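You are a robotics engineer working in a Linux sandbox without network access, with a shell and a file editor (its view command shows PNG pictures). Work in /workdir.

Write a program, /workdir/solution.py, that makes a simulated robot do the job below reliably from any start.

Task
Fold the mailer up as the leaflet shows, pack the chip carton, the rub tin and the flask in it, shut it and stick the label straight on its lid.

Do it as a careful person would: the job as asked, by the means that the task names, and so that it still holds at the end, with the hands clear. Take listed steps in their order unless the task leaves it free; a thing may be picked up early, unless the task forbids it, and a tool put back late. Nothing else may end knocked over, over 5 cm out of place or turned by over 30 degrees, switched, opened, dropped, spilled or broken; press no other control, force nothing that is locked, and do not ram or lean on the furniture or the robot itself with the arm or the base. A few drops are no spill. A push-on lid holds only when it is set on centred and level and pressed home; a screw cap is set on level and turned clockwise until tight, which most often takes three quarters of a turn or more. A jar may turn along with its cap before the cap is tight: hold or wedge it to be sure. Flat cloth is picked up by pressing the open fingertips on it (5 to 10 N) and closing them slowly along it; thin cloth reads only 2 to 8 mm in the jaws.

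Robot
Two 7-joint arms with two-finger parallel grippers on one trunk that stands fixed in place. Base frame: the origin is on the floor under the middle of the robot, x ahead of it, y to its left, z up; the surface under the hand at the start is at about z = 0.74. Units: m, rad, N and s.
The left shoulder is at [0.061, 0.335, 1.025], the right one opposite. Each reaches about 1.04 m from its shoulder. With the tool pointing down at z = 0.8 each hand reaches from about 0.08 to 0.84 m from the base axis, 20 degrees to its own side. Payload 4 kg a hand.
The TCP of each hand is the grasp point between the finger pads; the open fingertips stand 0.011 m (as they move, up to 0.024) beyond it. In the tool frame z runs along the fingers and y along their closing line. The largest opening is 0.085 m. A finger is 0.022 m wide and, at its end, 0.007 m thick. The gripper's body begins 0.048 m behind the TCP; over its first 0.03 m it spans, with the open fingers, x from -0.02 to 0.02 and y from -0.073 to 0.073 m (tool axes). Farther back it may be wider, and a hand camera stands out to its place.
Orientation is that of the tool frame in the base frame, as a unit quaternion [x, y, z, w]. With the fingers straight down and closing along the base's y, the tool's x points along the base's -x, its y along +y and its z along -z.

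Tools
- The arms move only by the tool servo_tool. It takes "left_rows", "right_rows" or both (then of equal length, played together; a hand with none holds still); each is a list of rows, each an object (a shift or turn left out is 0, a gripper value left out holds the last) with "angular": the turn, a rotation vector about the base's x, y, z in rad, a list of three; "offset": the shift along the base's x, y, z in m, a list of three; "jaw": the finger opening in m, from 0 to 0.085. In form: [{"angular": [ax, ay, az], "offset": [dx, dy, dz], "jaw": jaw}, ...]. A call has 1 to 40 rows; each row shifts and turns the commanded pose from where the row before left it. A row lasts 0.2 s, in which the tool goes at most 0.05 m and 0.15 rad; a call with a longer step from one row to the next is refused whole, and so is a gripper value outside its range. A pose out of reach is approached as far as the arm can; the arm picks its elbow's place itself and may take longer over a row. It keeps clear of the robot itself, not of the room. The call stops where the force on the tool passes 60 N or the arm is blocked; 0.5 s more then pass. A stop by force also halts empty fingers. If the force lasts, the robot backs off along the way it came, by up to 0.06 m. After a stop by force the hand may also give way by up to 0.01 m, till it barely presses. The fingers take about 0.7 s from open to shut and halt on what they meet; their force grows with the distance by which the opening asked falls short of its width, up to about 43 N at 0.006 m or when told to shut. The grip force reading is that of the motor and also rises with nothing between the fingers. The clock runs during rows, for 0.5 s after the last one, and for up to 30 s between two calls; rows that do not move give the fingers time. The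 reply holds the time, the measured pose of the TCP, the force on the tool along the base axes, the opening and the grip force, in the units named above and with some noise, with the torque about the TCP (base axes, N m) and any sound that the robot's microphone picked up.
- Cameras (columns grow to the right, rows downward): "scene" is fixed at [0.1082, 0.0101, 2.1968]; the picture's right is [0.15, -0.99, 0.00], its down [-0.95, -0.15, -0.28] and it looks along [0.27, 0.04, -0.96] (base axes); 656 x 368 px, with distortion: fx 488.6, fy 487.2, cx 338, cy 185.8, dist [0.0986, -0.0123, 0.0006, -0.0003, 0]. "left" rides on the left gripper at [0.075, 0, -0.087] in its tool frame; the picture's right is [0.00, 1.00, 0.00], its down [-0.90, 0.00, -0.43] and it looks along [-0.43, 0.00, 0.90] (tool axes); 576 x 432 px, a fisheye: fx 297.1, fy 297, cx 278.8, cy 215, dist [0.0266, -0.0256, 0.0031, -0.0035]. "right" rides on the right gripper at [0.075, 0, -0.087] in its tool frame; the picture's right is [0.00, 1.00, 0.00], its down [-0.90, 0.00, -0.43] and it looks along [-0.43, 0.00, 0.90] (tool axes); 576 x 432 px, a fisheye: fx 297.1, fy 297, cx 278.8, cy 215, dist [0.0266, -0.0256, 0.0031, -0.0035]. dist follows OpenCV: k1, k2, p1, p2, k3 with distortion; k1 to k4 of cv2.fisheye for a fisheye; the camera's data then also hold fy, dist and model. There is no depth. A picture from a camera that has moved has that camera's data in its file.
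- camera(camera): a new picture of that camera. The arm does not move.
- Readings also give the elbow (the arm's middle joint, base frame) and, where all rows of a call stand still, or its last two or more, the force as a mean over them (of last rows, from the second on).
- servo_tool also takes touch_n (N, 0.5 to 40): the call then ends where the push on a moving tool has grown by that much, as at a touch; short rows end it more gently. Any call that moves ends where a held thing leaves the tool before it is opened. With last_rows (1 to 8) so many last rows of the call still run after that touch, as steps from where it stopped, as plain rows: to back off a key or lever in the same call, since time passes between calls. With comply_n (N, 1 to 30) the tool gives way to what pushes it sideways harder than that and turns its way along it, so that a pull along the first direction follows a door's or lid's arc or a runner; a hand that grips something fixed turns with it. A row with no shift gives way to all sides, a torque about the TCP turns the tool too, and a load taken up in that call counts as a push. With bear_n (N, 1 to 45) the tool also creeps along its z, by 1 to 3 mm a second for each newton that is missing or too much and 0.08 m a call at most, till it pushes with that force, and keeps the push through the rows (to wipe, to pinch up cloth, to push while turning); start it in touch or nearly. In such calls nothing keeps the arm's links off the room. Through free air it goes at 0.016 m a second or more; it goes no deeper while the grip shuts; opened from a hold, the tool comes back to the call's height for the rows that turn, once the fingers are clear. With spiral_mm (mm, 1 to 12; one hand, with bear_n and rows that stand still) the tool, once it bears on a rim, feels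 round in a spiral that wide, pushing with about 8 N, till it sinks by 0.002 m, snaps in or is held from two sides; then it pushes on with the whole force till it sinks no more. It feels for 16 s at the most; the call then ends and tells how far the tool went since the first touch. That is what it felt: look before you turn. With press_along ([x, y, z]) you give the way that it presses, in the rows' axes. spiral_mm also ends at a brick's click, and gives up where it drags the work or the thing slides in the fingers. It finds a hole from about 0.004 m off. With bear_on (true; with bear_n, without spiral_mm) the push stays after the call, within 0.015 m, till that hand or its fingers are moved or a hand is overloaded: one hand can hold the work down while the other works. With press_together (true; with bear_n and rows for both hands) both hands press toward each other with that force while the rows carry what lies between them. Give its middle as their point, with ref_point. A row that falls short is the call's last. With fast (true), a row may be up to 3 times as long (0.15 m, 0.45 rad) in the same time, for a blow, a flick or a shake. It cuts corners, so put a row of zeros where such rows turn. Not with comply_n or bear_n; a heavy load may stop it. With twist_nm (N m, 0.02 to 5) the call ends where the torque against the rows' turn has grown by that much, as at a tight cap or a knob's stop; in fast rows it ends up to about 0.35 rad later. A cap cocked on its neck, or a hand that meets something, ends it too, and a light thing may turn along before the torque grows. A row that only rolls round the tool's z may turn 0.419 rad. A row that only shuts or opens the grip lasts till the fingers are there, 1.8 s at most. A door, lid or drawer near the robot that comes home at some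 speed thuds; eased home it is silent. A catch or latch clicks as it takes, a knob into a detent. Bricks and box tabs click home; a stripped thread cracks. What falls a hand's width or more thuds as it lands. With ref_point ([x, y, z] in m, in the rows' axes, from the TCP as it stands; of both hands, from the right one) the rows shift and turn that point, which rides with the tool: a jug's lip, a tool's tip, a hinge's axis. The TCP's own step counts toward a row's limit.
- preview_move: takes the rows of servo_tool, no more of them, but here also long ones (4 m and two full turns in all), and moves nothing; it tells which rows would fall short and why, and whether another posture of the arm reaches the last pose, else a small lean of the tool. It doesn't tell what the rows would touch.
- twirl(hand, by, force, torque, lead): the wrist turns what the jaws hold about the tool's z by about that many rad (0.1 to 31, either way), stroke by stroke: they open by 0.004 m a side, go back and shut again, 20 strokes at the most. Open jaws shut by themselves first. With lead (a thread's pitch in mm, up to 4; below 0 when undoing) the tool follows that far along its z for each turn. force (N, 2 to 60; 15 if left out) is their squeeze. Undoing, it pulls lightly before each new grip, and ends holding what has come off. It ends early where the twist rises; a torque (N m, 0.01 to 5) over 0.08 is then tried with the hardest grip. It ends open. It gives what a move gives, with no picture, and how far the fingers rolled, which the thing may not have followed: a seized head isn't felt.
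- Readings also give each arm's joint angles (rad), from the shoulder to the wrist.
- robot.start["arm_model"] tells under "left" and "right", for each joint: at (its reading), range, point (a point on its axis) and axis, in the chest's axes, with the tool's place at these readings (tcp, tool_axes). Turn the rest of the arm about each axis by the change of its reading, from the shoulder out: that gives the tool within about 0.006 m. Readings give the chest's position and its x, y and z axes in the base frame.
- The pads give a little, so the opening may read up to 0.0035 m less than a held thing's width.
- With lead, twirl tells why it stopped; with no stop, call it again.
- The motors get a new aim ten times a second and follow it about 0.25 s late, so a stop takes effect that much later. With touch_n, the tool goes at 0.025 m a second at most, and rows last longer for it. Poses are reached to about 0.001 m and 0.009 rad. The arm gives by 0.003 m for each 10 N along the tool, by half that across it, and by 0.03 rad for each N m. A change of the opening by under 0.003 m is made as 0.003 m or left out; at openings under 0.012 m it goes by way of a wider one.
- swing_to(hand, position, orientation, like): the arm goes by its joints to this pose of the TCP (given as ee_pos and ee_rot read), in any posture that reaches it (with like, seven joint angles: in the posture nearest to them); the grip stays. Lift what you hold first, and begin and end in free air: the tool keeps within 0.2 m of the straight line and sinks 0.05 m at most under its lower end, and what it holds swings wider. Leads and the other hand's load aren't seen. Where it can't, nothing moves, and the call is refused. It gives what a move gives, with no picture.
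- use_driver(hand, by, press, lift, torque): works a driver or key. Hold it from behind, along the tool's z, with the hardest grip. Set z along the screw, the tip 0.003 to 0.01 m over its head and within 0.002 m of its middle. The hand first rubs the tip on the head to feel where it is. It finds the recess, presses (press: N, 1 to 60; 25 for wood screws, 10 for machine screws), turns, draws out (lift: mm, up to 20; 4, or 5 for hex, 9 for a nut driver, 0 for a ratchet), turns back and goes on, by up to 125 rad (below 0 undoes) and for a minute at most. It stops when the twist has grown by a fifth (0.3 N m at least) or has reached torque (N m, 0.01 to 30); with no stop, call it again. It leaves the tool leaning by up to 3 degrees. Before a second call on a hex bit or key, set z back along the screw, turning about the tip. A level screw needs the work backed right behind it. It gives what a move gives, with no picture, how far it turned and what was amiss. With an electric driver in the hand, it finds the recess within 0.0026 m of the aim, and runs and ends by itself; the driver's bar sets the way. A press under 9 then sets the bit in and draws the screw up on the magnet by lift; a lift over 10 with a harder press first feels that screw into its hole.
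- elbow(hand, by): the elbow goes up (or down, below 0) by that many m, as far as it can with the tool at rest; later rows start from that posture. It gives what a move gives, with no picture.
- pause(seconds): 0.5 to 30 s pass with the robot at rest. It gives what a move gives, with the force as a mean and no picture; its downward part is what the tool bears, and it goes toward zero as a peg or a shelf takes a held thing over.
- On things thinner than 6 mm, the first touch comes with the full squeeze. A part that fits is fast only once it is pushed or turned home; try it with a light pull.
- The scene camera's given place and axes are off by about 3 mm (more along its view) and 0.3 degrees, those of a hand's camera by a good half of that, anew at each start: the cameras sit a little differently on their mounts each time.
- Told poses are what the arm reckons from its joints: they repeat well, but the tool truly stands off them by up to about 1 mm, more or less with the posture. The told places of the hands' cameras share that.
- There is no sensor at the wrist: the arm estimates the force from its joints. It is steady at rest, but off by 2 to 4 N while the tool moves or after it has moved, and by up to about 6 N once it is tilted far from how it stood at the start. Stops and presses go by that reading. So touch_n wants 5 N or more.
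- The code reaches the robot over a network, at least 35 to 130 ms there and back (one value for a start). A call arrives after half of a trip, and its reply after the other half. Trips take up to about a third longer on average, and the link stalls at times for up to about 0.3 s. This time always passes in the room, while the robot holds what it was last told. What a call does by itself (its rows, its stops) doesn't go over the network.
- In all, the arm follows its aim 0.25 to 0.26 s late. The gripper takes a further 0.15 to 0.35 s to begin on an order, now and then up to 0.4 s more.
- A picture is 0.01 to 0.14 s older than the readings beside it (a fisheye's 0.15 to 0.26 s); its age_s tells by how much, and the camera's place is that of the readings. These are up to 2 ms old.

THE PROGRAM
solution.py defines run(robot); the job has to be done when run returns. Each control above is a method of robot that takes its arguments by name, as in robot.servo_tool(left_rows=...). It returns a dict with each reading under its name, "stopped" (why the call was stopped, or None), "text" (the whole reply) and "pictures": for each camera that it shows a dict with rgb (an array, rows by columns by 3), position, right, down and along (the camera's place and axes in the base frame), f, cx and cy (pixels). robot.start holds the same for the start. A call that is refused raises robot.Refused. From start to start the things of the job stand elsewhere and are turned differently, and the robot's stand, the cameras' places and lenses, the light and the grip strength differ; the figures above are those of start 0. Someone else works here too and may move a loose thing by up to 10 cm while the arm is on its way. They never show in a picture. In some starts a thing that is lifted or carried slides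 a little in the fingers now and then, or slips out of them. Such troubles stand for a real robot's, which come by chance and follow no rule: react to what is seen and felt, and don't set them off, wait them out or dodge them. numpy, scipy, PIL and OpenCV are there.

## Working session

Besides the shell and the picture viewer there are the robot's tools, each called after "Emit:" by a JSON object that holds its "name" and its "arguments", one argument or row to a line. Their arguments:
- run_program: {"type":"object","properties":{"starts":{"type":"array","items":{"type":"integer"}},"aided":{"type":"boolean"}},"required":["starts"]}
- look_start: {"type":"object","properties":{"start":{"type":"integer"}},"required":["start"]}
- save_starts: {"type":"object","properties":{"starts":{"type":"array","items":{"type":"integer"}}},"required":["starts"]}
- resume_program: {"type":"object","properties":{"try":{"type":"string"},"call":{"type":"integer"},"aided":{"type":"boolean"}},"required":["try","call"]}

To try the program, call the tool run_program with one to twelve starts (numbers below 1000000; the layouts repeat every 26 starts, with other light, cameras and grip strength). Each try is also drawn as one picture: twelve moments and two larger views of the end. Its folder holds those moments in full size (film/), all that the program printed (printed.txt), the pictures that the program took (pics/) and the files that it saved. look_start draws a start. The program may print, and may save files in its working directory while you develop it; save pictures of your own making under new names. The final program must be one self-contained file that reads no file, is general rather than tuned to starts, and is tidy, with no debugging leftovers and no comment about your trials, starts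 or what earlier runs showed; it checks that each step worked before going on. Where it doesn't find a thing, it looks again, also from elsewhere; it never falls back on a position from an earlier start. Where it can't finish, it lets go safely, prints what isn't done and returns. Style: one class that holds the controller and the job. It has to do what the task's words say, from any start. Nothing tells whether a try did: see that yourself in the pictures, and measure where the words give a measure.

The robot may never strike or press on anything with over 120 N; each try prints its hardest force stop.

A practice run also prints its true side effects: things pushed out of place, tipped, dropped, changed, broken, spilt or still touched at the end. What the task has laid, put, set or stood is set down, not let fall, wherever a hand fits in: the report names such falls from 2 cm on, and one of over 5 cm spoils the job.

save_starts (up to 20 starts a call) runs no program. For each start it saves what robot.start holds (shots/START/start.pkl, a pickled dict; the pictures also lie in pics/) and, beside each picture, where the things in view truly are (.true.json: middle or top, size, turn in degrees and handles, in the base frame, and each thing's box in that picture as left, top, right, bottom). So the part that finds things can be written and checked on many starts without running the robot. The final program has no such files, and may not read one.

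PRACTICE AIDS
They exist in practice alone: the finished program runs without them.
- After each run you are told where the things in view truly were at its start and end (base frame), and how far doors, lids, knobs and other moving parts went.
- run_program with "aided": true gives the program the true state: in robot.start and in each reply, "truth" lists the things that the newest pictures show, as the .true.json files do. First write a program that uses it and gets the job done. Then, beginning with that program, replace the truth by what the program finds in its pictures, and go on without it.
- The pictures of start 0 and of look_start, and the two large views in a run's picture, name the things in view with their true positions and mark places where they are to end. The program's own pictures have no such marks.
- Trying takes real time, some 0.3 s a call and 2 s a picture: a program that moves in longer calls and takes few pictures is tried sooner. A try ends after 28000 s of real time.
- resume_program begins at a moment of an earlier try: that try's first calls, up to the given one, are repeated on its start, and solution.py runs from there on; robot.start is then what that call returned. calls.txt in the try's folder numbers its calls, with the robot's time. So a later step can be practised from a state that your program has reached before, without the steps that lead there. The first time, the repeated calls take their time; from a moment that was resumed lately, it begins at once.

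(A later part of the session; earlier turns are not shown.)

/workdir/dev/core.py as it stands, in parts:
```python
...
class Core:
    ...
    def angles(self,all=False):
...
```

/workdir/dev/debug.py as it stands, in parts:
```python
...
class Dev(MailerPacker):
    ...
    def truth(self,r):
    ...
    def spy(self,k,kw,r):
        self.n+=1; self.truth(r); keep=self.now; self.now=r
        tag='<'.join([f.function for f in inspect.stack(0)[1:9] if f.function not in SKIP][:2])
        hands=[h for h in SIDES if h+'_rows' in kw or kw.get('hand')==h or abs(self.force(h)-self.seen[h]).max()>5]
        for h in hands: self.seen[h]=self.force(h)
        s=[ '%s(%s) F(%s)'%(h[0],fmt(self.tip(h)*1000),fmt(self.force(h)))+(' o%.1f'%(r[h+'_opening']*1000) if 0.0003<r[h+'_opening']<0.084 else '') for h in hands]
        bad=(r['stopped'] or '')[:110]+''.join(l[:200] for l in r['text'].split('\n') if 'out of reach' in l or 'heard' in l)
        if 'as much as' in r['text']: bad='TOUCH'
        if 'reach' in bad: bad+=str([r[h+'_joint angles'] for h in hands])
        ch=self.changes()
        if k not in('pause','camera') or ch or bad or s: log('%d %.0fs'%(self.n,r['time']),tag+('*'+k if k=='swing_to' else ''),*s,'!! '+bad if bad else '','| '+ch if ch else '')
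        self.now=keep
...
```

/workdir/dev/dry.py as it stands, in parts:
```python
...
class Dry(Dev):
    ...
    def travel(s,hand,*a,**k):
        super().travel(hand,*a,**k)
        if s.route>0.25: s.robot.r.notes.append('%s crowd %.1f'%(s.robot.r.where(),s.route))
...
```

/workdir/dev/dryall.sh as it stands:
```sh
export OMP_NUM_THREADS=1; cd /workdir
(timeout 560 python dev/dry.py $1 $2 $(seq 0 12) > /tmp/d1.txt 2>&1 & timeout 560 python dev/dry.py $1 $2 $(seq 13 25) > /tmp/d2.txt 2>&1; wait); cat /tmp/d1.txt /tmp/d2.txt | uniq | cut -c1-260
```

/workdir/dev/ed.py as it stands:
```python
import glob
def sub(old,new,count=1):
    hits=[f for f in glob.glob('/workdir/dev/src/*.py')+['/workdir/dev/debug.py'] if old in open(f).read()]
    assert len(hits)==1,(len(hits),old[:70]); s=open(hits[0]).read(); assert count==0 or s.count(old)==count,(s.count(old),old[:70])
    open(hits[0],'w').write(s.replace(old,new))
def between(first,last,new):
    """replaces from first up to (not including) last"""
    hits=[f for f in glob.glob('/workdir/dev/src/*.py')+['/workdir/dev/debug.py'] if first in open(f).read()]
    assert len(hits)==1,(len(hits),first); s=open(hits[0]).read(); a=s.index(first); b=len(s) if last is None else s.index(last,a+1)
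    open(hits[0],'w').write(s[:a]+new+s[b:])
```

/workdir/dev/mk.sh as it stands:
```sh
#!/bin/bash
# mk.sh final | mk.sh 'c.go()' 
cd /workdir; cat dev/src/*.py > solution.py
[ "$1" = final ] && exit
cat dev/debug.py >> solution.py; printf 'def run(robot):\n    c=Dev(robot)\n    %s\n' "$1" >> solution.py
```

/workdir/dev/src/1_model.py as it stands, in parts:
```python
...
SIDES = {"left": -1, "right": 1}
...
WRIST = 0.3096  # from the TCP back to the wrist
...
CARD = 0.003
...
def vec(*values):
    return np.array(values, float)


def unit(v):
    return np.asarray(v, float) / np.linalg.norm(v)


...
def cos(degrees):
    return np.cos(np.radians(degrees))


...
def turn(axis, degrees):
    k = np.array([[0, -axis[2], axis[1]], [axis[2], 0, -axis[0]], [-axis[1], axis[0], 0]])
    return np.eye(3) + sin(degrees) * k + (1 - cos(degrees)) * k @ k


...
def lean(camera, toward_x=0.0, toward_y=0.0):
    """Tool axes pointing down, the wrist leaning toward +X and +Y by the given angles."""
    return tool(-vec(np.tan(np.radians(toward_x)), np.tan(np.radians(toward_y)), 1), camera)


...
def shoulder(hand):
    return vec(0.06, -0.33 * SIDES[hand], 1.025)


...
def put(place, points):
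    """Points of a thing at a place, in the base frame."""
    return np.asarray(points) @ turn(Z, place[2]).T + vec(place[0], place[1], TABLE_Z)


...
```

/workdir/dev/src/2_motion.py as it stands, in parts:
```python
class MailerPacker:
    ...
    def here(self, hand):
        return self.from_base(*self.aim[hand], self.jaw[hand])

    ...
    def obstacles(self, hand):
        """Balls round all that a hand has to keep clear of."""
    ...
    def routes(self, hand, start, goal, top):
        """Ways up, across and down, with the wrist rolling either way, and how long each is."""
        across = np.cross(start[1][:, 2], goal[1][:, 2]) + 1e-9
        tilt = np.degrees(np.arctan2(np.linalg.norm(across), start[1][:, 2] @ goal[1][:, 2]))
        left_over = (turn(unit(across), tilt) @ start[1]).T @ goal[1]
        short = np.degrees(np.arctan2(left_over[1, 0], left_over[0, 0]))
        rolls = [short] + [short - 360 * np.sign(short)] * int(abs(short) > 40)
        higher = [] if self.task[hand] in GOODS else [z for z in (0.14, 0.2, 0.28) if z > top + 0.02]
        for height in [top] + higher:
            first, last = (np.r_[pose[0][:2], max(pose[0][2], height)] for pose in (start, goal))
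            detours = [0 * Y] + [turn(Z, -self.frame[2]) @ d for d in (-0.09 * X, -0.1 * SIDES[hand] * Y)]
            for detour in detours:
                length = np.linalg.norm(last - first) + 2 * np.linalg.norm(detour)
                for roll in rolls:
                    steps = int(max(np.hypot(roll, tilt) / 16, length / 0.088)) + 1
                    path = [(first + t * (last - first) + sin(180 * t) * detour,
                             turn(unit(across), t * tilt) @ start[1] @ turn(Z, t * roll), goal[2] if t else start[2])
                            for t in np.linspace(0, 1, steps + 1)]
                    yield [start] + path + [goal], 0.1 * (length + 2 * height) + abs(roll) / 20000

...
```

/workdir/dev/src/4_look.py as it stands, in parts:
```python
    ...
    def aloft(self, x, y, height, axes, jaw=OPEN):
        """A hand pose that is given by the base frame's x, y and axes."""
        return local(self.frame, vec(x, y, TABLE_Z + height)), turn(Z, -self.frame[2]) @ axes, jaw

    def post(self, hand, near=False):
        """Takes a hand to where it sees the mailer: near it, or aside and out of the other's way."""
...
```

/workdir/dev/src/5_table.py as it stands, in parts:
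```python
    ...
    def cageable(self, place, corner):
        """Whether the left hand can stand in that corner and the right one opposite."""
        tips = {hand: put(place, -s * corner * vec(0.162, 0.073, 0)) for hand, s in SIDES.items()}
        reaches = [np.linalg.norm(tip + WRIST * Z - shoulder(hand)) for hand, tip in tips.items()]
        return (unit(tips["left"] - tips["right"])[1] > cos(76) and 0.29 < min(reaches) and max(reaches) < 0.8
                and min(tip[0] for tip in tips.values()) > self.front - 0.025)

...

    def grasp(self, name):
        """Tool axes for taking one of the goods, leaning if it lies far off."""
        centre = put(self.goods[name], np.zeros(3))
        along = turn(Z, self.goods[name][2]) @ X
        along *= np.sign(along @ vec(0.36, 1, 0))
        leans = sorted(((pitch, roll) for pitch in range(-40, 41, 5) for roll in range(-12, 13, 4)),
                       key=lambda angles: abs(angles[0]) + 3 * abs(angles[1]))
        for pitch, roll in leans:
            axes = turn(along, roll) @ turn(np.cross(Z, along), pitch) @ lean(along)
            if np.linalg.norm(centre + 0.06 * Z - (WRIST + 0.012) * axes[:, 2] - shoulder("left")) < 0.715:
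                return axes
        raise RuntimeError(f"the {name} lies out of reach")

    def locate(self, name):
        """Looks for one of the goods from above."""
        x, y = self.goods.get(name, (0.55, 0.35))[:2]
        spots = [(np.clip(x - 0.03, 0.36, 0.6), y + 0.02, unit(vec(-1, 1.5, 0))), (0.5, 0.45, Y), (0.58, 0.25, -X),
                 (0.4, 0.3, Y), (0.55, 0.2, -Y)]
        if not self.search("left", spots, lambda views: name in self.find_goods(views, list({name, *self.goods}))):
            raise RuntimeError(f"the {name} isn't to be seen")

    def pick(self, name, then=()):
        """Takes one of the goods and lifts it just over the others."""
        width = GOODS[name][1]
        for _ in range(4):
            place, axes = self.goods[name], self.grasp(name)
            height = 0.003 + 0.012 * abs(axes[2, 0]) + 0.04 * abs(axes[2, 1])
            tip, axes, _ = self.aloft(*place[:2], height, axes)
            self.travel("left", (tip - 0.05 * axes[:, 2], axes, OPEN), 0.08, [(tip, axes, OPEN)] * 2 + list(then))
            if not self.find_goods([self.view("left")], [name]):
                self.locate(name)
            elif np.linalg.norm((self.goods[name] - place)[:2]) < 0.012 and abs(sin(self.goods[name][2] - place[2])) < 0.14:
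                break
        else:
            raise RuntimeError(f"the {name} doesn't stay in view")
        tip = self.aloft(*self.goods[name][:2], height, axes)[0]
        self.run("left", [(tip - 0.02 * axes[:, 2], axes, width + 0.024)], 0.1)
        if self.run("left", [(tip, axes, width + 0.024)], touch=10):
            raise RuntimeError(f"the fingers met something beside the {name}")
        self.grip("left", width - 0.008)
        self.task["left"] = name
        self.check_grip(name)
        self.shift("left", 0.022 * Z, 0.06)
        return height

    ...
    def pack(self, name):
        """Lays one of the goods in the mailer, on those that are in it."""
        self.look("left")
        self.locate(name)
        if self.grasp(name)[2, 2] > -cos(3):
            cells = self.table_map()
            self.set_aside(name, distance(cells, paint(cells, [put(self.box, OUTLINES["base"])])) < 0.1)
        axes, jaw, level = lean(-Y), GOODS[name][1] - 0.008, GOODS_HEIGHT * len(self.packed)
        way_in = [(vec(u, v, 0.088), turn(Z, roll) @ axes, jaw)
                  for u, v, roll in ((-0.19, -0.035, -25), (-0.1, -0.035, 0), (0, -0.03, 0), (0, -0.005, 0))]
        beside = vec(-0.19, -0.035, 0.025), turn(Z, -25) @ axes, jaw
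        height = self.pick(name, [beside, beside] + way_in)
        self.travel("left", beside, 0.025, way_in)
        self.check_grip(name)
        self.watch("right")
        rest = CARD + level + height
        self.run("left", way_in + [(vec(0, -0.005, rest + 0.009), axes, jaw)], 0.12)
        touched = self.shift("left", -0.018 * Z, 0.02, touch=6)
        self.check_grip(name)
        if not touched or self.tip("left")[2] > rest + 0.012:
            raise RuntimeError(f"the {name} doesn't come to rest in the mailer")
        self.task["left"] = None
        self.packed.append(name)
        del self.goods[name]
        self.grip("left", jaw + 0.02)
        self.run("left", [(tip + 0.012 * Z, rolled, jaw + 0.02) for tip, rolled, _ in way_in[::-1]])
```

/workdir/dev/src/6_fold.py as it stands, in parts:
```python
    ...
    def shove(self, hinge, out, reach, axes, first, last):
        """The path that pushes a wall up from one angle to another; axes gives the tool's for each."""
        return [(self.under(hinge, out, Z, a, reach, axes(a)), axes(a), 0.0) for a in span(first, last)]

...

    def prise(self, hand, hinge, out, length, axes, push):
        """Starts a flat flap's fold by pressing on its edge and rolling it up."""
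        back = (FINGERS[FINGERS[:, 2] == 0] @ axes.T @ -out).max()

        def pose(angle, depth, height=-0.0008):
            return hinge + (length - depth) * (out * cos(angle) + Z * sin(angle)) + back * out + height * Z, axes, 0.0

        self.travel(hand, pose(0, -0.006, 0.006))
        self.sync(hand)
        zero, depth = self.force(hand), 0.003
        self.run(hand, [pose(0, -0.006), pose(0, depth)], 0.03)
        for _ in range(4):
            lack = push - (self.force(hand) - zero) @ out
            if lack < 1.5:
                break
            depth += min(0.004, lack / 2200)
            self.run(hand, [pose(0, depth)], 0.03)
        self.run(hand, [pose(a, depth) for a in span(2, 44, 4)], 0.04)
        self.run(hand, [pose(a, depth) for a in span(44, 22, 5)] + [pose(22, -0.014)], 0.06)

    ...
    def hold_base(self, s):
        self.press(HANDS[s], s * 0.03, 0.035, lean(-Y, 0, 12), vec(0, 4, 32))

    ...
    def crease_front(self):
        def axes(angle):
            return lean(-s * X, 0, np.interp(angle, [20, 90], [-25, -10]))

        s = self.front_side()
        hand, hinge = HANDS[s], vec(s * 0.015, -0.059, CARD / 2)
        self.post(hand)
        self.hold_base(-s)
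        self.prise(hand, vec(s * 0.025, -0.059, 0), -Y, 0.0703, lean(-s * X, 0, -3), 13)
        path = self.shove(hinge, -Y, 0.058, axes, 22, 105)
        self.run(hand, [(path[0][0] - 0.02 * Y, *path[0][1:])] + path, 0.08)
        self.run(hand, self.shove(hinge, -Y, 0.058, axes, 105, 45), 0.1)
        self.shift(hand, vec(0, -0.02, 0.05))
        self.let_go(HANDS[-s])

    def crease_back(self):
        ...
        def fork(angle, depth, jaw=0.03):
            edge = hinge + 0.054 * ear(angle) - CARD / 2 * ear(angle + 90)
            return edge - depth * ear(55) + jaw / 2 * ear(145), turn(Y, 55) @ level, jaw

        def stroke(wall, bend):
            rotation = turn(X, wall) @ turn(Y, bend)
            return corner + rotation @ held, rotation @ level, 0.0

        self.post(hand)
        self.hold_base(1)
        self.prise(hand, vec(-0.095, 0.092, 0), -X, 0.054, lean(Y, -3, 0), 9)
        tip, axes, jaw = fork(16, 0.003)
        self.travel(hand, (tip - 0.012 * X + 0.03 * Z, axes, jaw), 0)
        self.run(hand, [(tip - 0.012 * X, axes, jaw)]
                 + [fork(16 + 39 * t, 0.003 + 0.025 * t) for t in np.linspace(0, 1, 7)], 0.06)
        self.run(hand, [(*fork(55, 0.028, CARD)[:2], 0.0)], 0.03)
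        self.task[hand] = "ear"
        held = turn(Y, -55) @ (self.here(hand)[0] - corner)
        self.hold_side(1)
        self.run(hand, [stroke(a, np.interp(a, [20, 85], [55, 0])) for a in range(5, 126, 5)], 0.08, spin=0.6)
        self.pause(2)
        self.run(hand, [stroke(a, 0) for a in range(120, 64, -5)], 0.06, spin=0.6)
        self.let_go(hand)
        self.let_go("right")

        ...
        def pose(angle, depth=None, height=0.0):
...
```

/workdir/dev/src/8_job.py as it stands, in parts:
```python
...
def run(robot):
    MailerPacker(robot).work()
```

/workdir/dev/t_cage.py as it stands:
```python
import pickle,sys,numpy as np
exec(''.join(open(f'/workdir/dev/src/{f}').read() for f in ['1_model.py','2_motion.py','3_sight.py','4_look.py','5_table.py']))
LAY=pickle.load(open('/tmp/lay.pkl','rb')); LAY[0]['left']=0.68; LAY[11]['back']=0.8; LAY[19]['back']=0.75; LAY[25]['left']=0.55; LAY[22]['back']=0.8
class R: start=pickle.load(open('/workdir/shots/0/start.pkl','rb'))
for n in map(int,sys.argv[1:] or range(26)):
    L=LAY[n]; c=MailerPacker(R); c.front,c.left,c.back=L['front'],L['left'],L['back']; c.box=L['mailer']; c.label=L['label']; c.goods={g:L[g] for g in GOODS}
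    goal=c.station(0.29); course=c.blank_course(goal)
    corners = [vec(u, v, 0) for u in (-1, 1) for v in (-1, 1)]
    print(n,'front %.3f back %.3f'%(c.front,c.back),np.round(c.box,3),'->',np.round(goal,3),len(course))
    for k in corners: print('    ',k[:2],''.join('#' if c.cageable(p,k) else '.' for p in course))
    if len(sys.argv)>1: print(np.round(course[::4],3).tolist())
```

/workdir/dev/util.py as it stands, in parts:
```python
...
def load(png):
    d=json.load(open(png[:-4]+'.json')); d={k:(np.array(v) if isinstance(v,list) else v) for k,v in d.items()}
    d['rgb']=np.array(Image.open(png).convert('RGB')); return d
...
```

```bash
cd /workdir/dev; python - <<'E'
from ed import *
between('    def grasp(self, name):','    def locate(self','''    def grasp(self, name):
        """Tool axes for taking one of the goods, leaning if it lies far off, with the camera clear of things."""
        centre, options = put(self.goods[name], np.zeros(3)), []
        leans = sorted(((pitch, roll) for pitch in range(-40, 41, 5) for roll in range(-12, 13, 4)),
                       key=lambda angles: abs(angles[0]) + 3 * abs(angles[1]))
        for along in np.outer([1, -1], turn(Z, self.goods[name][2]) @ X):
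            for pitch, roll in leans:
                axes = turn(along, roll) @ turn(np.cross(Z, along), pitch) @ lean(along)
                if np.linalg.norm(centre + 0.06 * Z - (WRIST + 0.012) * axes[:, 2] - shoulder("left")) < 0.715:
                    crowding = self.crowding([self.aloft(*centre[:2], 0.005, axes)], self.obstacles("left"))
                    options.append((crowding - 0.02 * np.sign(along @ vec(1, -1.7, 0)), axes))
                    break
        if not options:
            raise RuntimeError(f"the {name} lies out of reach")
        return min(options, key=lambda option: option[0])[1]

''')
sub('''        spots = [(np.clip(x - 0.03, 0.36, 0.6), y + 0.02, unit(vec(-1, 1.5, 0))), (0.5, 0.45, Y), (0.58, 0.25, -X),
                 (0.4, 0.3, Y), (0.55, 0.2, -Y)]''','''        spots = [(np.clip(x - 0.02, 0.36, 0.6), y + 0.03, -Y), (0.5, 0.47, -Y), (0.58, 0.3, X), (0.4, 0.3, X), (0.55, 0.2, Y)]''')
sub('''        self.locate(name)
        if self.grasp(name)[2, 2]''','''        if name not in self.goods:
            self.locate(name)
        if self.grasp(name)[2, 2]''')
sub('''        way_in = [(vec(u, v, 0.088), turn(Z, roll) @ axes, jaw)
                  for u, v, roll in ((-0.19, -0.035, -25), (-0.1, -0.035, 0), (0, -0.03, 0), (0, -0.005, 0))]
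        beside = vec(-0.19, -0.035, 0.025), turn(Z, -25) @ axes, jaw
        height = self.pick(name, [beside, beside] + way_in)''','''        way_in = [(vec(u, v, 0.088), axes, jaw) for u, v in ((-0.19, -0.035), (-0.1, -0.035), (0, -0.03), (0, -0.005))]
        beside = vec(-0.19, -0.035, 0.025), axes, jaw
        height = self.pick(name)''')
sub("[(tip + 0.012 * Z, rolled, jaw + 0.02) for tip, rolled, _ in way_in[::-1]]","[(tip + 0.012 * Z, axes, jaw + 0.02) for tip, _, _ in way_in[::-1]]")
E
cd ..; dev/mk.sh 'c.go(0,1)'; bash dev/dryall.sh 0 9
```

```text
0 748s cpu9 slides 1 aside 0 swings 8 
1 780s cpu9 slides 1 aside 0 swings 10 
2 775s cpu8 slides 1 aside 0 swings 9 
3 827s cpu8 slides 1 aside 1 swings 8 
4 791s cpu8 slides 1 aside 0 swings 10 
5 828s cpu9 slides 2 aside 1 swings 8 
6 813s cpu8 slides 1 aside 0 swings 9 
7 839s cpu8 slides 1 aside 2 swings 8 
8 783s cpu8 slides 1 aside 1 swings 9 
9 798s cpu8 slides 1 aside 1 swings 9 
10 754s cpu7 slides 1 aside 0 swings 9 
11 790s cpu7 slides 1 aside 2 swings 8 
12 847s cpu10 slides 2 aside 3 swings 8 crease_back<act l j7+0.08; crease_back<act l j7+0.02
13 834s cpu9 slides 1 aside 2 swings 8 
14 818s cpu10 slides 1 aside 2 swings 11 
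15 861s cpu10 slides 2 aside 1 swings 8 
16 868s cpu8 slides 1 aside 2 swings 9 
17 783s cpu7 slides 1 aside 0 swings 8 
18 808s cpu8 slides 1 aside 1 swings 8 
Trying to slide the blank square: the blank lies out of the hands' reach
Stopped: couldn't slide the blank square. Not done: lay the blank out, raise the front and back walls, close the left side, close the right side, pack the goods, shut the lid.
19 113s cpu3 slides 7 aside 2 swings 3 
20 798s cpu12 slides 2 aside 1 swings 9 
21 793s cpu8 slides 1 aside 1 swings 11 pack<act l j7+0.01; pack<act l j7+0.47; pack<act l j7+0.41; pack<act l j7+0.40; pack<act l j7+0.48; rise<post l j7+0.14
22 770s cpu7 slides 1 aside 1 swings 8 
23 896s cpu9 slides 2 aside 2 swings 8 
24 818s cpu7 slides 1 aside 1 swings 8 
25 780s cpu7 slides 1 aside 1 swings 8 
```

```bash
cd /workdir/dev; cat >> t_cage.py <<'E'
    if len(sys.argv)==2:
      for k in corners[1::2]:
        for p in course[12:30:2]:
            tips = {hand: put(p, -s * k * vec(0.162, 0.073, 0)) for hand, s in SIDES.items()}
            print(k[:2],np.round(p,3),[round(float(np.linalg.norm(tip + WRIST * Z - shoulder(hand))),3) for hand, tip in tips.items()],np.round(tips['left'][:2],2),np.round(tips['right'][:2],2))
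E
python t_cage.py 19; cd ..; python dev/dry.py 0 9 21; grep -n "== pack\|== move the" /tmp/log.txt; python - <<'E'
import pickle; L=pickle.load(open('/tmp/lay.pkl','rb')); print(L[21]); print(L[12])
E
```

```text
19 front 0.226 back 0.750 [ 0.505 -0.181 64.   ] -> [ 4.3e-01 -2.0e-02 -9.0e+01] 49
     [-1. -1.] ...............................##################
     [-1.  1.] ...................##############################
     [ 1. -1.] ###########......................................
     [1. 1.] ##################...............................
[[0.505, -0.181, 64.0], [0.518, -0.119, 64.0], [0.512, -0.124, 50.002], [0.501, -0.134, 34.251], [0.488, -0.141, 18.501], [0.473, -0.143, 2.75], [0.458, -0.142, -13.0], [0.444, -0.137, -28.75], [0.432, -0.128, -44.501], [0.423, -0.116, -60.251], [0.417, -0.102, -76.002], [0.417, -0.082, -90.0], [0.43, -0.02, -90.0]]
[-1.  1.] [ 0.501 -0.134 34.251] [0.562, 0.657] [ 0.33 -0.16] [ 0.68 -0.1 ]
[-1.  1.] [ 0.495 -0.138 26.376] [0.54, 0.644] [ 0.32 -0.14] [ 0.67 -0.13]
[-1.  1.] [ 0.488 -0.141 18.501] [0.518, 0.629] [ 0.31 -0.12] [ 0.66 -0.16]
[-1.  1.] [ 0.48  -0.143 10.626] [0.497, 0.611] [ 0.31 -0.1 ] [ 0.65 -0.18]
[-1.  1.] [ 0.473 -0.143  2.75 ] [0.478, 0.591] [ 0.31 -0.08] [ 0.64 -0.21]
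[-1.  1.] [ 0.465 -0.143 -5.125] [0.461, 0.57] [ 0.31 -0.06] [ 0.62 -0.23]
[-1.  1.] [  0.458  -0.142 -13.   ] [0.446, 0.546] [ 0.32 -0.03] [ 0.6  -0.25]
[-1.  1.] [  0.451  -0.14  -20.875] [0.435, 0.521] [ 0.33 -0.01] [ 0.58 -0.27]
[-1.  1.] [  0.444  -0.137 -28.75 ] [0.427, 0.494] [0.34 0.01] [ 0.55 -0.28]
[1. 1.] [ 0.501 -0.134 34.251] [0.619, 0.352] [0.59 0.02] [ 0.41 -0.29]
[1. 1.] [ 0.495 -0.138 26.376] [0.64, 0.328] [ 0.61 -0.  ] [ 0.38 -0.28]
[1. 1.] [ 0.488 -0.141 18.501] [0.659, 0.306] [ 0.62 -0.02] [ 0.36 -0.26]
[1. 1.] [ 0.48  -0.143 10.626] [0.677, 0.289] [ 0.63 -0.04] [ 0.33 -0.24]
[1. 1.] [ 0.473 -0.143  2.75 ] [0.694, 0.277] [ 0.63 -0.06] [ 0.31 -0.22]
[1. 1.] [ 0.465 -0.143 -5.125] [0.708, 0.271] [ 0.63 -0.08] [ 0.3 -0.2]
[1. 1.] [  0.458  -0.142 -13.   ] [0.721, 0.272] [ 0.63 -0.11] [ 0.28 -0.18]
[1. 1.] [  0.451  -0.14  -20.875] [0.731, 0.28] [ 0.63 -0.13] [ 0.27 -0.15]
[1. 1.] [  0.444  -0.137 -28.75 ] [0.739, 0.294] [ 0.62 -0.15] [ 0.27 -0.12]
21 793s cpu8 slides 1 aside 1 swings 11 pack<act l j7+0.01; pack<act l j7+0.47; pack<act l j7+0.41; pack<act l j7+0.40; pack<act l j7+0.48; rise<post l j7+0.14
12:== move the flask aside @10 41.5s
203:== move the mailer @192 516.4s
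210:== pack the chip carton @198 533.8s
221:== pack the rub tin @208 554.6s
235:== pack the flask @221 588.8s
248:== move the mailer @233 618.4s
{'front': np.float64(0.27800000000000014), 'left': np.float64(0.6660000000000003), 'back': np.float64(0.7860000000000003), 'mailer': array([ 4.18e-01,  3.30e-02, -1.02e+02]), 'label': array([   0.619,   -0.308, -125.   ]), 'chip carton': array([  0.747,   0.308, 159.   ]), 'rub tin': array([  0.49 ,   0.402, 150.   ]), 'flask': array([  0.633,   0.218, 173.   ]), 'im': array([[[0.80695833, 0.8117    , 0.80058117],
        [0.81433661, 0.79406913, 0.79146166],
        [0.79050376, 0.78645797, 0.77845861],
        ...,
        [0.78687062, 0.77971615, 0.77900519],
        [0.77166655, 0.7557415 , 0.76085266],
        [0.77325936, 0.76018079, 0.7719427 ]],

       [[0.80203505, 0.79649104, 0.78754933],
        [0.79713817, 0.78481235, 0.78628345],
        [0.78497495, 0.77935781, 0.75852247],
        ...,
        [0.74938055, 0.74828961, 0.74842503],
        [0.73637482, 0.71598735, 0.72106668],
        [0.75866093, 0.74092402, 0.74477144]],

       [[0.81417204, 0.80325945, 0.78999449],
        [0.82996847, 0.83524991, 0.81047727],
        [0.8253348 , 0.81172652, 0.80702515],
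        ...,
        [0.77360167, 0.78548916, 0.77168377],
        [0.73402515, 0.73274895, 0.73459485],
        [0.77254852, 0.75168719, 0.75509914]],

       ...,

       [[0.3372004 , 0.30279851, 0.2419165 ],
        [0.31981122, 0.28795455, 0.24594398],
        [0.35252948, 0.32492175, 0.26277317],
        ...,
        [0.40365051, 0.36299718, 0.3173674 ],
        [0.34686251, 0.30608982, 0.2723745 ],
        [0.34799461, 0.3054528 , 0.26201808]],

       [[0.35171332, 0.30324972, 0.25911968],
        [0.3511407 , 0.32314339, 0.27732254],
        [0.38928893, 0.3596528 , 0.31618792],
        ...,
        [0.41309547, 0.36275164, 0.31175771],
        [0.38112096, 0.3352867 , 0.29056297],
        [0.34737592, 0.29021733, 0.25046778]],

       [[0.37321614, 0.33422494, 0.28261583],
        [0.37979798, 0.34245318, 0.30004917],
        [0.38732753, 0.3606614 , 0.30620546],
        ...,
        [0.34541454, 0.2989764 , 0.25361785],
        [0.38606388, 0.34643459, 0.28750639],
        [0.38706432, 0.3326855 , 0.28519057]]], shape=(170, 290, 3))}
{'front': np.float64(0.2300000000000001), 'left': np.float64(0.5260000000000001), 'back': np.float64(0.7460000000000002), 'mailer': array([ 5.22e-01, -1.22e-01,  1.28e+02]), 'label': array([  0.419,  -0.484, -79.   ]), 'chip carton': array([ 0.414,  0.209, 55.   ]), 'rub tin': array([ 0.291,  0.163, 93.   ]), 'flask': array([  0.604,   0.177, 173.   ]), 'im': array([[[0.77366293, 0.7627461 , 0.77260423],
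        [0.75037271, 0.74606717, 0.74250245],
        [0.76647264, 0.76643914, 0.77320832],
        ...,
        [1.        , 1.        , 1.        ],
        [1.        , 1.        , 1.        ],
        [1.        , 1.        , 1.        ]],

       [[0.75798381, 0.75907731, 0.76294017],
        [0.76317811, 0.75531179, 0.7646209 ],
        [0.79030401, 0.77680016, 0.79530716],
        ...,
        [1.        , 1.        , 1.        ],
        [1.        , 1.        , 1.        ],
        [1.        , 1.        , 1.        ]],

       [[0.75317431, 0.75424975, 0.75884343],
        [0.76490951, 0.75690484, 0.76756215],
        [0.76932836, 0.76152116, 0.76850754],
        ...,
        [1.        , 1.        , 1.        ],
        [1.        , 1.        , 1.        ],
        [1.        , 1.        , 1.        ]],

       ...,

       [[1.        , 1.        , 1.        ],
        [1.        , 1.        , 1.        ],
        [1.        , 1.        , 1.        ],
        ...,
        [0.66756453, 0.60258152, 0.52282103],
        [0.67111148, 0.59730144, 0.52774503],
        [0.65602161, 0.58490082, 0.52970799]],

       [[1.        , 1.        , 1.        ],
        [1.        , 1.        , 1.        ],
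        [1.        , 1.        , 1.        ],
        ...,
        [0.68016548, 0.6074694 , 0.54983064],
        [0.65225811, 0.58503958, 0.51756217],
        [0.69249596, 0.60432543, 0.54725703]],

       [[1.        , 1.        , 1.        ],
        [1.        , 1.        , 1.        ],
        [1.        , 1.        , 1.        ],
        ...,
        [0.6738409 , 0.60915901, 0.54116448],
        [0.67430981, 0.61352791, 0.54430266],
        [0.69509311, 0.61428823, 0.55929776]]], shape=(170, 290, 3))}
```

```bash
cd /workdir/dev; python - <<'E'
from ed import *
sub("[1] > cos(76) and 0.29 <","[1] > cos(82) and 0.275 <")
sub('''        rolls = [short] + [short - 360 * np.sign(short)] * int(abs(short) > 40)
''','')
sub("for roll in rolls:","for roll in (short, short - np.copysign(360, short)):")
sub("def prise(self, hand, hinge, out, length, axes, push):","def prise(self, hand, hinge, out, length, axes, push, then):")
sub("self.travel(hand, pose(0, -0.006, 0.006))","self.travel(hand, pose(0, -0.006, 0.006), then=then)")
sub('''        self.post(hand)
        self.hold_base(-s)
        self.prise(hand, vec(s * 0.025, -0.059, 0), -Y, 0.0703, lean(-s * X, 0, -3), 13)
        path = self.shove(hinge, -Y, 0.058, axes, 22, 105)
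''','''        path = self.shove(hinge, -Y, 0.058, axes, 22, 105)
        self.post(hand)
        self.hold_base(-s)
        self.prise(hand, vec(s * 0.025, -0.059, 0), -Y, 0.0703, lean(-s * X, 0, -3), 13, path)
''')
sub('''            return corner + rotation @ held, rotation @ level, 0.0

        self.post(hand)
        self.hold_base(1)
        self.prise(hand, vec(-0.095, 0.092, 0), -X, 0.054, lean(Y, -3, 0), 9)
        tip, axes, jaw = fork(16, 0.003)
        self.travel(hand, (tip - 0.012 * X + 0.03 * Z, axes, jaw), 0)
''','''            return corner + rotation @ turn(Y, -55) @ (fork(55, 0.028, CARD)[0] - corner), rotation @ level, 0.0

        tip, axes, jaw = fork(16, 0.003)
        raising = [stroke(a, np.interp(a, [20, 85], [55, 0])) for a in range(5, 126, 5)]
        self.post(hand)
        self.hold_base(1)
        self.prise(hand, vec(-0.095, 0.092, 0), -X, 0.054, lean(Y, -3, 0), 9, raising)
        self.travel(hand, (tip - 0.012 * X + 0.03 * Z, axes, jaw), 0)
''')
sub('''        held = turn(Y, -55) @ (self.here(hand)[0] - corner)
''','')
sub("self.run(hand, [stroke(a, np.interp(a, [20, 85], [55, 0])) for a in range(5, 126, 5)], 0.08, spin=0.6)","self.run(hand, raising, 0.08, spin=0.6)")
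E
cd ..; dev/mk.sh 'c.go(0,1)'; bash dev/dryall.sh 0 9 | awk 'NF>9'
```

```text
(no output)
```

Emit:
{"name": "run_program", "arguments": {
  "starts": [0,5,19],
  "aided": true
}}

```text
start 0: the program crashed; ended at 25 s after 6 calls; force stops 0; side effects: none; picture: runs/055_start0/film.png
truly, at the start (base frame, m): mailer middle [0.407, 0.144, 0.741], turned -90.0 degrees; chip carton middle [0.7, 0.331, 0.748], turned 56.0 degrees; mailer inside top [0.411, 0.144, 0.743], turned -90.0 degrees; rub tin middle [0.433, 0.473, 0.748], turned -138.0 degrees; flask middle [0.624, 0.475, 0.748], turned 126.0 degrees; label middle [0.418, -0.3, 0.815], turned -84.0 degrees; mailer right outer wall middle [0.406, 0.01, 0.741], turned to -0.0 degrees (shut 90.0, open 0.0); mailer right front ear middle [0.313, 0.024, 0.741], turned to -0.0 degrees (shut 90.0, open 0.0); mailer right wall top middle [0.406, -0.028, 0.741], turned to 0.0 degrees (shut 90.0, open 0.0); mailer right inner wall middle [0.406, -0.067, 0.741], turned to 0.0 degrees (shut 90.0, open 0.0); mailer right back ear middle [0.5, 0.022, 0.741], turned to 0.0 degrees (shut 90.0, open 0.0); mailer front wall middle [0.313, 0.145, 0.741], turned to 0.0 degrees (shut 90.0, open 0.0); mailer back wall middle [0.502, 0.144, 0.741], turned to -0.0 degrees (shut 90.0, open 0.0); mailer right lid wing middle [0.594, 0.029, 0.741], turned to 0.0 degrees (shut 90.0, open 0.0); mailer left inner wall middle [0.409, 0.356, 0.741], turned to 0.0 degrees (shut 90.0, open 0.0); mailer left wall top middle [0.409, 0.317, 0.741], turned to 0.0 degrees (shut 90.0, open 0.0)
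truly, at the end (base frame, m): mailer middle [0.407, 0.144, 0.741], turned -90.0 degrees; chip carton middle [0.7, 0.331, 0.748], turned 56.0 degrees; mailer inside top [0.411, 0.144, 0.743], turned -90.0 degrees; rub tin middle [0.433, 0.473, 0.748], turned -138.0 degrees; flask middle [0.624, 0.475, 0.748], turned 126.0 degrees; label middle [0.418, -0.3, 0.815], turned -84.0 degrees; mailer right inner wall middle [0.406, -0.067, 0.741], turned to 0.0 degrees (shut 90.0, open 0.0); mailer right back ear middle [0.5, 0.022, 0.741], turned to 0.0 degrees (shut 90.0, open 0.0); mailer right wall top middle [0.406, -0.028, 0.741], turned to 0.0 degrees (shut 90.0, open 0.0); label feeder middle [0.453, -0.296, 0.777], turned -84.0 degrees; mailer right lid wing middle [0.594, 0.029, 0.741], turned to 0.0 degrees (shut 90.0, open 0.0); mailer right outer wall middle [0.406, 0.01, 0.741], turned to -0.0 degrees (shut 90.0, open 0.0); mailer left inner wall middle [0.409, 0.356, 0.741], turned to 0.0 degrees (shut 90.0, open 0.0); mailer left wall top middle [0.409, 0.317, 0.741], turned to 0.0 degrees (shut 90.0, open 0.0); mailer left back ear middle [0.502, 0.265, 0.741], turned to 0.0 degrees (shut 90.0, open 0.0); mailer left outer wall middle [0.409, 0.278, 0.741], turned to -0.0 degrees (shut 90.0, open 0.0)
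truly, parts that move: mailer right outer wall turns from 90 (shut) to 0 (open) degrees: -0 at the start, -0 to -0 on the way, -0 at the end; mailer right front ear turns from 90 (shut) to 0 (open) degrees: -0 at the start, -0 to -0 on the way, -0 at the end; mailer right wall top turns from 90 (shut) to 0 (open) degrees: 0 at the start, 0 to 0 on the way, 0 at the end; mailer right inner wall turns from 90 (shut) to 0 (open) degrees: 0 at the start, 0 to 0 on the way, 0 at the end; mailer right back ear turns from 90 (shut) to 0 (open) degrees: 0 at the start, 0 to 0 on the way, 0 at the end; mailer front wall turns from 90 (shut) to 0 (open) degrees: 0 at the start, 0 to 0 on the way, 0 at the end; mailer back wall turns from 90 (shut) to 0 (open) degrees: -0 at the start, -0 to -0 on the way, -0 at the end; mailer right lid wing turns from 90 (shut) to 0 (open) degrees: 0 at the start, 0 to 0 on the way, 0 at the end
Traceback (most recent call last):
  File "solution.py", line 1655, in run
    c.go(0,1)
    ~~~~^^^^^
  File "solution.py", line 1652, in go
    finally: pickle.dump((self.looks,self.states),open('dev.pkl','wb')); log('END %.0fs'%self.now['time'])
                                                                                         ~~~~~~~~^^^^^^^^
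KeyError: 'time'

start 5: the program crashed; ended at 34 s after 6 calls; force stops 0; side effects: none; picture: runs/055_start5/film.png
truly, at the start (base frame, m): mailer middle [0.513, -0.047, 0.741], turned 46.0 degrees; chip carton middle [0.777, 0.161, 0.748], turned -125.0 degrees; mailer inside top [0.51, -0.044, 0.743], turned 46.0 degrees; rub tin middle [0.468, 0.283, 0.748], turned -110.0 degrees; flask middle [0.592, 0.238, 0.748], turned 76.0 degrees; label middle [0.424, -0.419, 0.815], turned -98.0 degrees; mailer right lid wing middle [0.457, 0.165, 0.741], turned to 0.0 degrees (shut 90.0, open 0.0); mailer left front ear middle [0.495, -0.199, 0.741], turned to -0.0 degrees (shut 90.0, open 0.0); label feeder middle [0.459, -0.423, 0.777], turned -98.0 degrees; mailer left wall top middle [0.392, -0.171, 0.741], turned to -0.0 degrees (shut 90.0, open 0.0); mailer left outer wall middle [0.419, -0.143, 0.741], turned to -0.0 degrees (shut 90.0, open 0.0); mailer left inner wall middle [0.366, -0.198, 0.741], turned to 0.0 degrees (shut 90.0, open 0.0); mailer right back ear middle [0.53, 0.105, 0.741], turned to 0.0 degrees (shut 90.0, open 0.0); mailer front wall middle [0.58, -0.112, 0.741], turned to 0.0 degrees (shut 90.0, open 0.0); mailer tuck flap middle [0.314, 0.146, 0.741], turned to -0.0 degrees (shut 90.0, open 0.0); mailer lid middle [0.378, 0.084, 0.741], turned to -0.0 degrees (shut 90.0, open 0.0)
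truly, at the end (base frame, m): mailer middle [0.513, -0.047, 0.741], turned 46.0 degrees; chip carton middle [0.777, 0.161, 0.748], turned -125.0 degrees; mailer inside top [0.51, -0.044, 0.743], turned 46.0 degrees; rub tin middle [0.468, 0.283, 0.748], turned -110.0 degrees; flask middle [0.592, 0.238, 0.748], turned 76.0 degrees; label middle [0.424, -0.419, 0.815], turned -98.0 degrees; mailer front wall middle [0.58, -0.112, 0.741], turned to 0.0 degrees (shut 90.0, open 0.0); mailer left front ear middle [0.495, -0.199, 0.741], turned to -0.0 degrees (shut 90.0, open 0.0); mailer left outer wall middle [0.419, -0.143, 0.741], turned to -0.0 degrees (shut 90.0, open 0.0); mailer back wall middle [0.445, 0.019, 0.741], turned to -0.0 degrees (shut 90.0, open 0.0); mailer left wall top middle [0.392, -0.171, 0.741], turned to -0.0 degrees (shut 90.0, open 0.0); mailer left back ear middle [0.361, -0.069, 0.741], turned to 0.0 degrees (shut 90.0, open 0.0); mailer right front ear middle [0.664, -0.024, 0.741], turned to -0.0 degrees (shut 90.0, open 0.0); mailer right outer wall middle [0.606, 0.049, 0.741], turned to -0.0 degrees (shut 90.0, open 0.0); mailer left inner wall middle [0.366, -0.198, 0.741], turned to 0.0 degrees (shut 90.0, open 0.0); mailer right back ear middle [0.53, 0.105, 0.741], turned to 0.0 degrees (shut 90.0, open 0.0)
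truly, parts that move: mailer right lid wing turns from 90 (shut) to 0 (open) degrees: 0 at the start, 0 to 0 on the way, 0 at the end; mailer left front ear turns from 90 (shut) to 0 (open) degrees: -0 at the start, -0 to -0 on the way, -0 at the end; mailer left wall top turns from 90 (shut) to 0 (open) degrees: -0 at the start, -0 to -0 on the way, -0 at the end; mailer left outer wall turns from 90 (shut) to 0 (open) degrees: -0 at the start, -0 to -0 on the way, -0 at the end; mailer left inner wall turns from 90 (shut) to 0 (open) degrees: 0 at the start, 0 to 0 on the way, 0 at the end; mailer right back ear turns from 90 (shut) to 0 (open) degrees: 0 at the start, 0 to 0 on the way, 0 at the end; mailer front wall turns from 90 (shut) to 0 (open) degrees: 0 at the start, 0 to 0 on the way, 0 at the end; mailer tuck flap turns from 90 (shut) to 0 (open) degrees: -0 at the start, -0 to -0 on the way, -0 at the end
Traceback (most recent call last):
  File "solution.py", line 1655, in run
    c.go(0,1)
    ~~~~^^^^^
  File "solution.py", line 1652, in go
    finally: pickle.dump((self.looks,self.states),open('dev.pkl','wb')); log('END %.0fs'%self.now['time'])
                                                                                         ~~~~~~~~^^^^^^^^
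KeyError: 'time'

start 19: the program crashed; ended at 34 s after 6 calls; force stops 0; side effects: none; picture: runs/055_start19/film.png
truly, at the start (base frame, m): mailer middle [0.505, -0.181, 0.741], turned 64.0 degrees; chip carton middle [0.424, 0.209, 0.748], turned -95.0 degrees; mailer inside top [0.501, -0.179, 0.743], turned 64.0 degrees; rub tin middle [0.333, 0.291, 0.748], turned -93.0 degrees; flask middle [0.526, 0.316, 0.748], turned 84.0 degrees; label middle [0.335, -0.494, 0.815], turned -77.0 degrees; mailer left outer wall middle [0.446, -0.301, 0.741], turned to -0.0 degrees (shut 90.0, open 0.0); mailer left front ear middle [0.535, -0.331, 0.741], turned to -0.0 degrees (shut 90.0, open 0.0); mailer left wall top middle [0.429, -0.336, 0.741], turned to 0.0 degrees (shut 90.0, open 0.0); mailer left back ear middle [0.368, -0.249, 0.741], turned to 0.0 degrees (shut 90.0, open 0.0); mailer front wall middle [0.59, -0.222, 0.741], turned to 0.0 degrees (shut 90.0, open 0.0); mailer right inner wall middle [0.598, 0.009, 0.741], turned to 0.0 degrees (shut 90.0, open 0.0); mailer back wall middle [0.42, -0.139, 0.741], turned to -0.0 degrees (shut 90.0, open 0.0); mailer left inner wall middle [0.412, -0.37, 0.741], turned to 0.0 degrees (shut 90.0, open 0.0); mailer right lid wing middle [0.387, 0.004, 0.741], turned to 0.0 degrees (shut 90.0, open 0.0); mailer right back ear middle [0.475, -0.031, 0.741], turned to 0.0 degrees (shut 90.0, open 0.0)
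truly, at the end (base frame, m): mailer middle [0.505, -0.181, 0.741], turned 64.0 degrees; chip carton middle [0.424, 0.209, 0.748], turned -95.0 degrees; mailer inside top [0.501, -0.179, 0.743], turned 64.0 degrees; rub tin middle [0.333, 0.291, 0.748], turned -93.0 degrees; flask middle [0.526, 0.316, 0.748], turned 84.0 degrees; label middle [0.335, -0.494, 0.815], turned -77.0 degrees; mailer right outer wall middle [0.564, -0.06, 0.741], turned to -0.0 degrees (shut 90.0, open 0.0); mailer right back ear middle [0.475, -0.031, 0.741], turned to 0.0 degrees (shut 90.0, open 0.0); mailer right wall top middle [0.581, -0.025, 0.741], turned to 0.0 degrees (shut 90.0, open 0.0); mailer back wall middle [0.42, -0.139, 0.741], turned to -0.0 degrees (shut 90.0, open 0.0); mailer right front ear middle [0.642, -0.113, 0.741], turned to -0.0 degrees (shut 90.0, open 0.0); mailer right inner wall middle [0.598, 0.009, 0.741], turned to 0.0 degrees (shut 90.0, open 0.0); mailer front wall middle [0.59, -0.222, 0.741], turned to 0.0 degrees (shut 90.0, open 0.0); mailer right lid wing middle [0.387, 0.004, 0.741], turned to 0.0 degrees (shut 90.0, open 0.0); mailer lid middle [0.337, -0.098, 0.741], turned to -0.0 degrees (shut 90.0, open 0.0); leaflet middle [0.799, -0.179, 0.873], turned -106.0 degrees
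truly, parts that move: mailer left outer wall turns from 90 (shut) to 0 (open) degrees: -0 at the start, -0 to -0 on the way, -0 at the end; mailer left front ear turns from 90 (shut) to 0 (open) degrees: -0 at the start, -0 to -0 on the way, -0 at the end; mailer left wall top turns from 90 (shut) to 0 (open) degrees: 0 at the start, 0 to 0 on the way, 0 at the end; mailer left back ear turns from 90 (shut) to 0 (open) degrees: 0 at the start, 0 to 0 on the way, 0 at the end; mailer front wall turns from 90 (shut) to 0 (open) degrees: 0 at the start, 0 to 0 on the way, 0 at the end; mailer right inner wall turns from 90 (shut) to 0 (open) degrees: 0 at the start, 0 to 0 on the way, 0 at the end; mailer back wall turns from 90 (shut) to 0 (open) degrees: -0 at the start, -0 to -0 on the way, -0 at the end; mailer left inner wall turns from 90 (shut) to 0 (open) degrees: 0 at the start, 0 to 0 on the way, 0 at the end
Traceback (most recent call last):
  File "solution.py", line 1655, in run
    c.go(0,1)
    ~~~~^^^^^
  File "solution.py", line 1652, in go
    finally: pickle.dump((self.looks,self.states),open('dev.pkl','wb')); log('END %.0fs'%self.now['time'])
                                                                                         ~~~~~~~~^^^^^^^^
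KeyError: 'time'
```

```bash
cd /workdir; cat runs/055_start0/log.txt; cat runs/055_start0/calls.txt | cut -c1-200; grep -n "camera" dev/core.py dev/ops.py | head
```

```text
1 12s unwind<survey*swing_to r(500,-400,311) F(-1,-1,-0)  
2 16s unwind<survey*swing_to l(500,420,310) F(0,-2,-0)  
3 18s travel<survey l(520,480,310) F(0,-0,1)  
4 24s travel<survey r(519,-100,309) F(-1,-2,-1)  
CRASH Traceback (most recent call last):
  File "solution.py", line 1650, in go
    try: self.work()
         ~~~~~~~~~^^
  File "solution.py", line 1557, in work
    steps[0][1]()
    ~~~~~~~~~~~^^
  File "solution.py", line 1501, in lay_out
    self.survey()
    ~~~~~~~~~~~^^
  File "solution.py", line 816, in survey
    views += [self.view(hand) for hand in SIDES]
              ~~~~~~~~~^^^^^^
  File "solution.py", line 1627, in view
    v=super().view(hand); v['n']=self.n; return v
  File "solution.py", line 566, in view
    picture = self.robot.camera(camera=hand)["pictures"][hand]
              ~~~~~~~~~~~~~~~~~^^^^^^^^^^^^^
  File "solution.py", line 1583, in wrapper
    s.c.spy(k,kw,r); return r
    ~~~~~~~^^^^^^^^
  File "solution.py", line 1614, in spy
    hands=[h for h in SIDES if h+'_rows' in kw or kw.get('hand')==h or abs(self.force(h)-self.seen[h]).max()>5]
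                                                                           ~~~~~~~~~~^^^
  File "solution.py", line 335, in force
    return turn(Z, -self.frame[2]) @ self.now[hand + "_contact_force"]
                                     ~~~~~~~~^^^^^^^^^^^^^^^^^^^^^^^^^
KeyError: 'left_contact_force'

1 12.1 s swing_to
2 16.4 s swing_to
3 17.9 s servo_tool
4 23.6 s servo_tool
5 24.7 s pause
6 24.7 s camera
dev/core.py:24:def lean(camera, u=0.0, v=0.0):
dev/core.py:26:    return tool(-vec(np.tan(np.radians(u)), np.tan(np.radians(v)), 1), camera)
dev/core.py:104:        r=self.robot.camera(camera=c); self.note(r); self.calls+=1
```

```bash
cd /workdir/dev; python - <<'E'
from ed import *
sub("self.n+=1; self.truth(r); keep=self.now; self.now=r","self.n+=1; self.truth(r); keep=self.now; self.now={**keep,**r}; r=self.now")
E
cd ..; dev/mk.sh 'c.go(0,1)'; python -c "
import pickle; s=pickle.load(open('shots/0/start.pkl','rb')); print(s['pictures']['left'].keys())"
```

```text
dict_keys(['position', 'right', 'down', 'along', 'f', 'cx', 'cy', 'fy', 'dist', 'model', 'age_s', 'rgb'])
```

Emit:
{"name": "run_program", "arguments": {
  "starts": [5],
  "aided": true
}}

```text
start 5: the program ran to its end; ended at 201 s after 104 calls; force stops 0; side effects: none; picture: runs/056_start5/film.png
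truly, at the start (base frame, m): mailer middle [0.513, -0.047, 0.741], turned 46.0 degrees; chip carton middle [0.777, 0.161, 0.748], turned -125.0 degrees; mailer inside top [0.51, -0.044, 0.743], turned 46.0 degrees; rub tin middle [0.468, 0.283, 0.748], turned -110.0 degrees; flask middle [0.592, 0.238, 0.748], turned 76.0 degrees; label middle [0.424, -0.419, 0.815], turned -98.0 degrees; mailer right lid wing middle [0.457, 0.165, 0.741], turned to 0.0 degrees (shut 90.0, open 0.0); mailer left front ear middle [0.495, -0.199, 0.741], turned to -0.0 degrees (shut 90.0, open 0.0); label feeder middle [0.459, -0.423, 0.777], turned -98.0 degrees; mailer left wall top middle [0.392, -0.171, 0.741], turned to -0.0 degrees (shut 90.0, open 0.0); mailer left outer wall middle [0.419, -0.143, 0.741], turned to -0.0 degrees (shut 90.0, open 0.0); mailer left inner wall middle [0.366, -0.198, 0.741], turned to 0.0 degrees (shut 90.0, open 0.0); mailer right back ear middle [0.53, 0.105, 0.741], turned to 0.0 degrees (shut 90.0, open 0.0); mailer front wall middle [0.58, -0.112, 0.741], turned to 0.0 degrees (shut 90.0, open 0.0); mailer tuck flap middle [0.314, 0.146, 0.741], turned to -0.0 degrees (shut 90.0, open 0.0); mailer lid middle [0.378, 0.084, 0.741], turned to -0.0 degrees (shut 90.0, open 0.0)
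truly, at the end (base frame, m): mailer middle [0.449, -0.02, 0.742], turned -90.0 degrees; chip carton middle [0.777, 0.161, 0.748], turned -125.0 degrees; mailer inside top [0.453, -0.02, 0.743], turned -90.0 degrees; rub tin middle [0.47, 0.33, 0.748], turned -111.0 degrees; flask middle [0.63, 0.274, 0.748], turned 88.0 degrees; label middle [0.424, -0.419, 0.815], turned -98.0 degrees; label feeder middle [0.459, -0.423, 0.777], turned -98.0 degrees; mailer left outer wall middle [0.448, 0.114, 0.742], turned to 0.0 degrees (shut 90.0, open 0.0); mailer left wall top middle [0.448, 0.153, 0.742], turned to -0.0 degrees (shut 90.0, open 0.0); mailer left inner wall middle [0.448, 0.191, 0.742], turned to 0.0 degrees (shut 90.0, open 0.0); mailer left front ear middle [0.355, 0.101, 0.742], turned to 0.1 degrees (shut 90.0, open 0.0); mailer right inner wall middle [0.451, -0.231, 0.742], turned to 0.0 degrees (shut 90.0, open 0.0); mailer left back ear middle [0.541, 0.102, 0.742], turned to 0.2 degrees (shut 90.0, open 0.0); mailer right wall top middle [0.451, -0.193, 0.742], turned to 0.4 degrees (shut 90.0, open 0.0); mailer front wall middle [0.355, -0.021, 0.741], turned to 0.0 degrees (shut 90.0, open 0.0); mailer right outer wall middle [0.45, -0.154, 0.742], turned to 0.0 degrees (shut 90.0, open 0.0)
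truly, parts that move: mailer right lid wing turns from 90 (shut) to 0 (open) degrees: 0 at the start, 0 to 0 on the way, 0 at the end; mailer left front ear turns from 90 (shut) to 0 (open) degrees: -0 at the start, -0 to 0.1 on the way, 0.1 at the end; mailer left wall top turns from 90 (shut) to 0 (open) degrees: -0 at the start, -0.1 to -0 on the way, -0 at the end; mailer left outer wall turns from 90 (shut) to 0 (open) degrees: -0 at the start, -0 to -0 on the way, 0 at the end; mailer left inner wall turns from 90 (shut) to 0 (open) degrees: 0 at the start, 0 to 0 on the way, 0 at the end; mailer right back ear turns from 90 (shut) to 0 (open) degrees: 0 at the start, 0 to 0.1 on the way, 0.1 at the end; mailer front wall turns from 90 (shut) to 0 (open) degrees: 0 at the start, 0 to 0.1 on the way, 0 at the end; mailer tuck flap turns from 90 (shut) to 0 (open) degrees: -0 at the start, -0 to -0 on the way, 0 at the end
```

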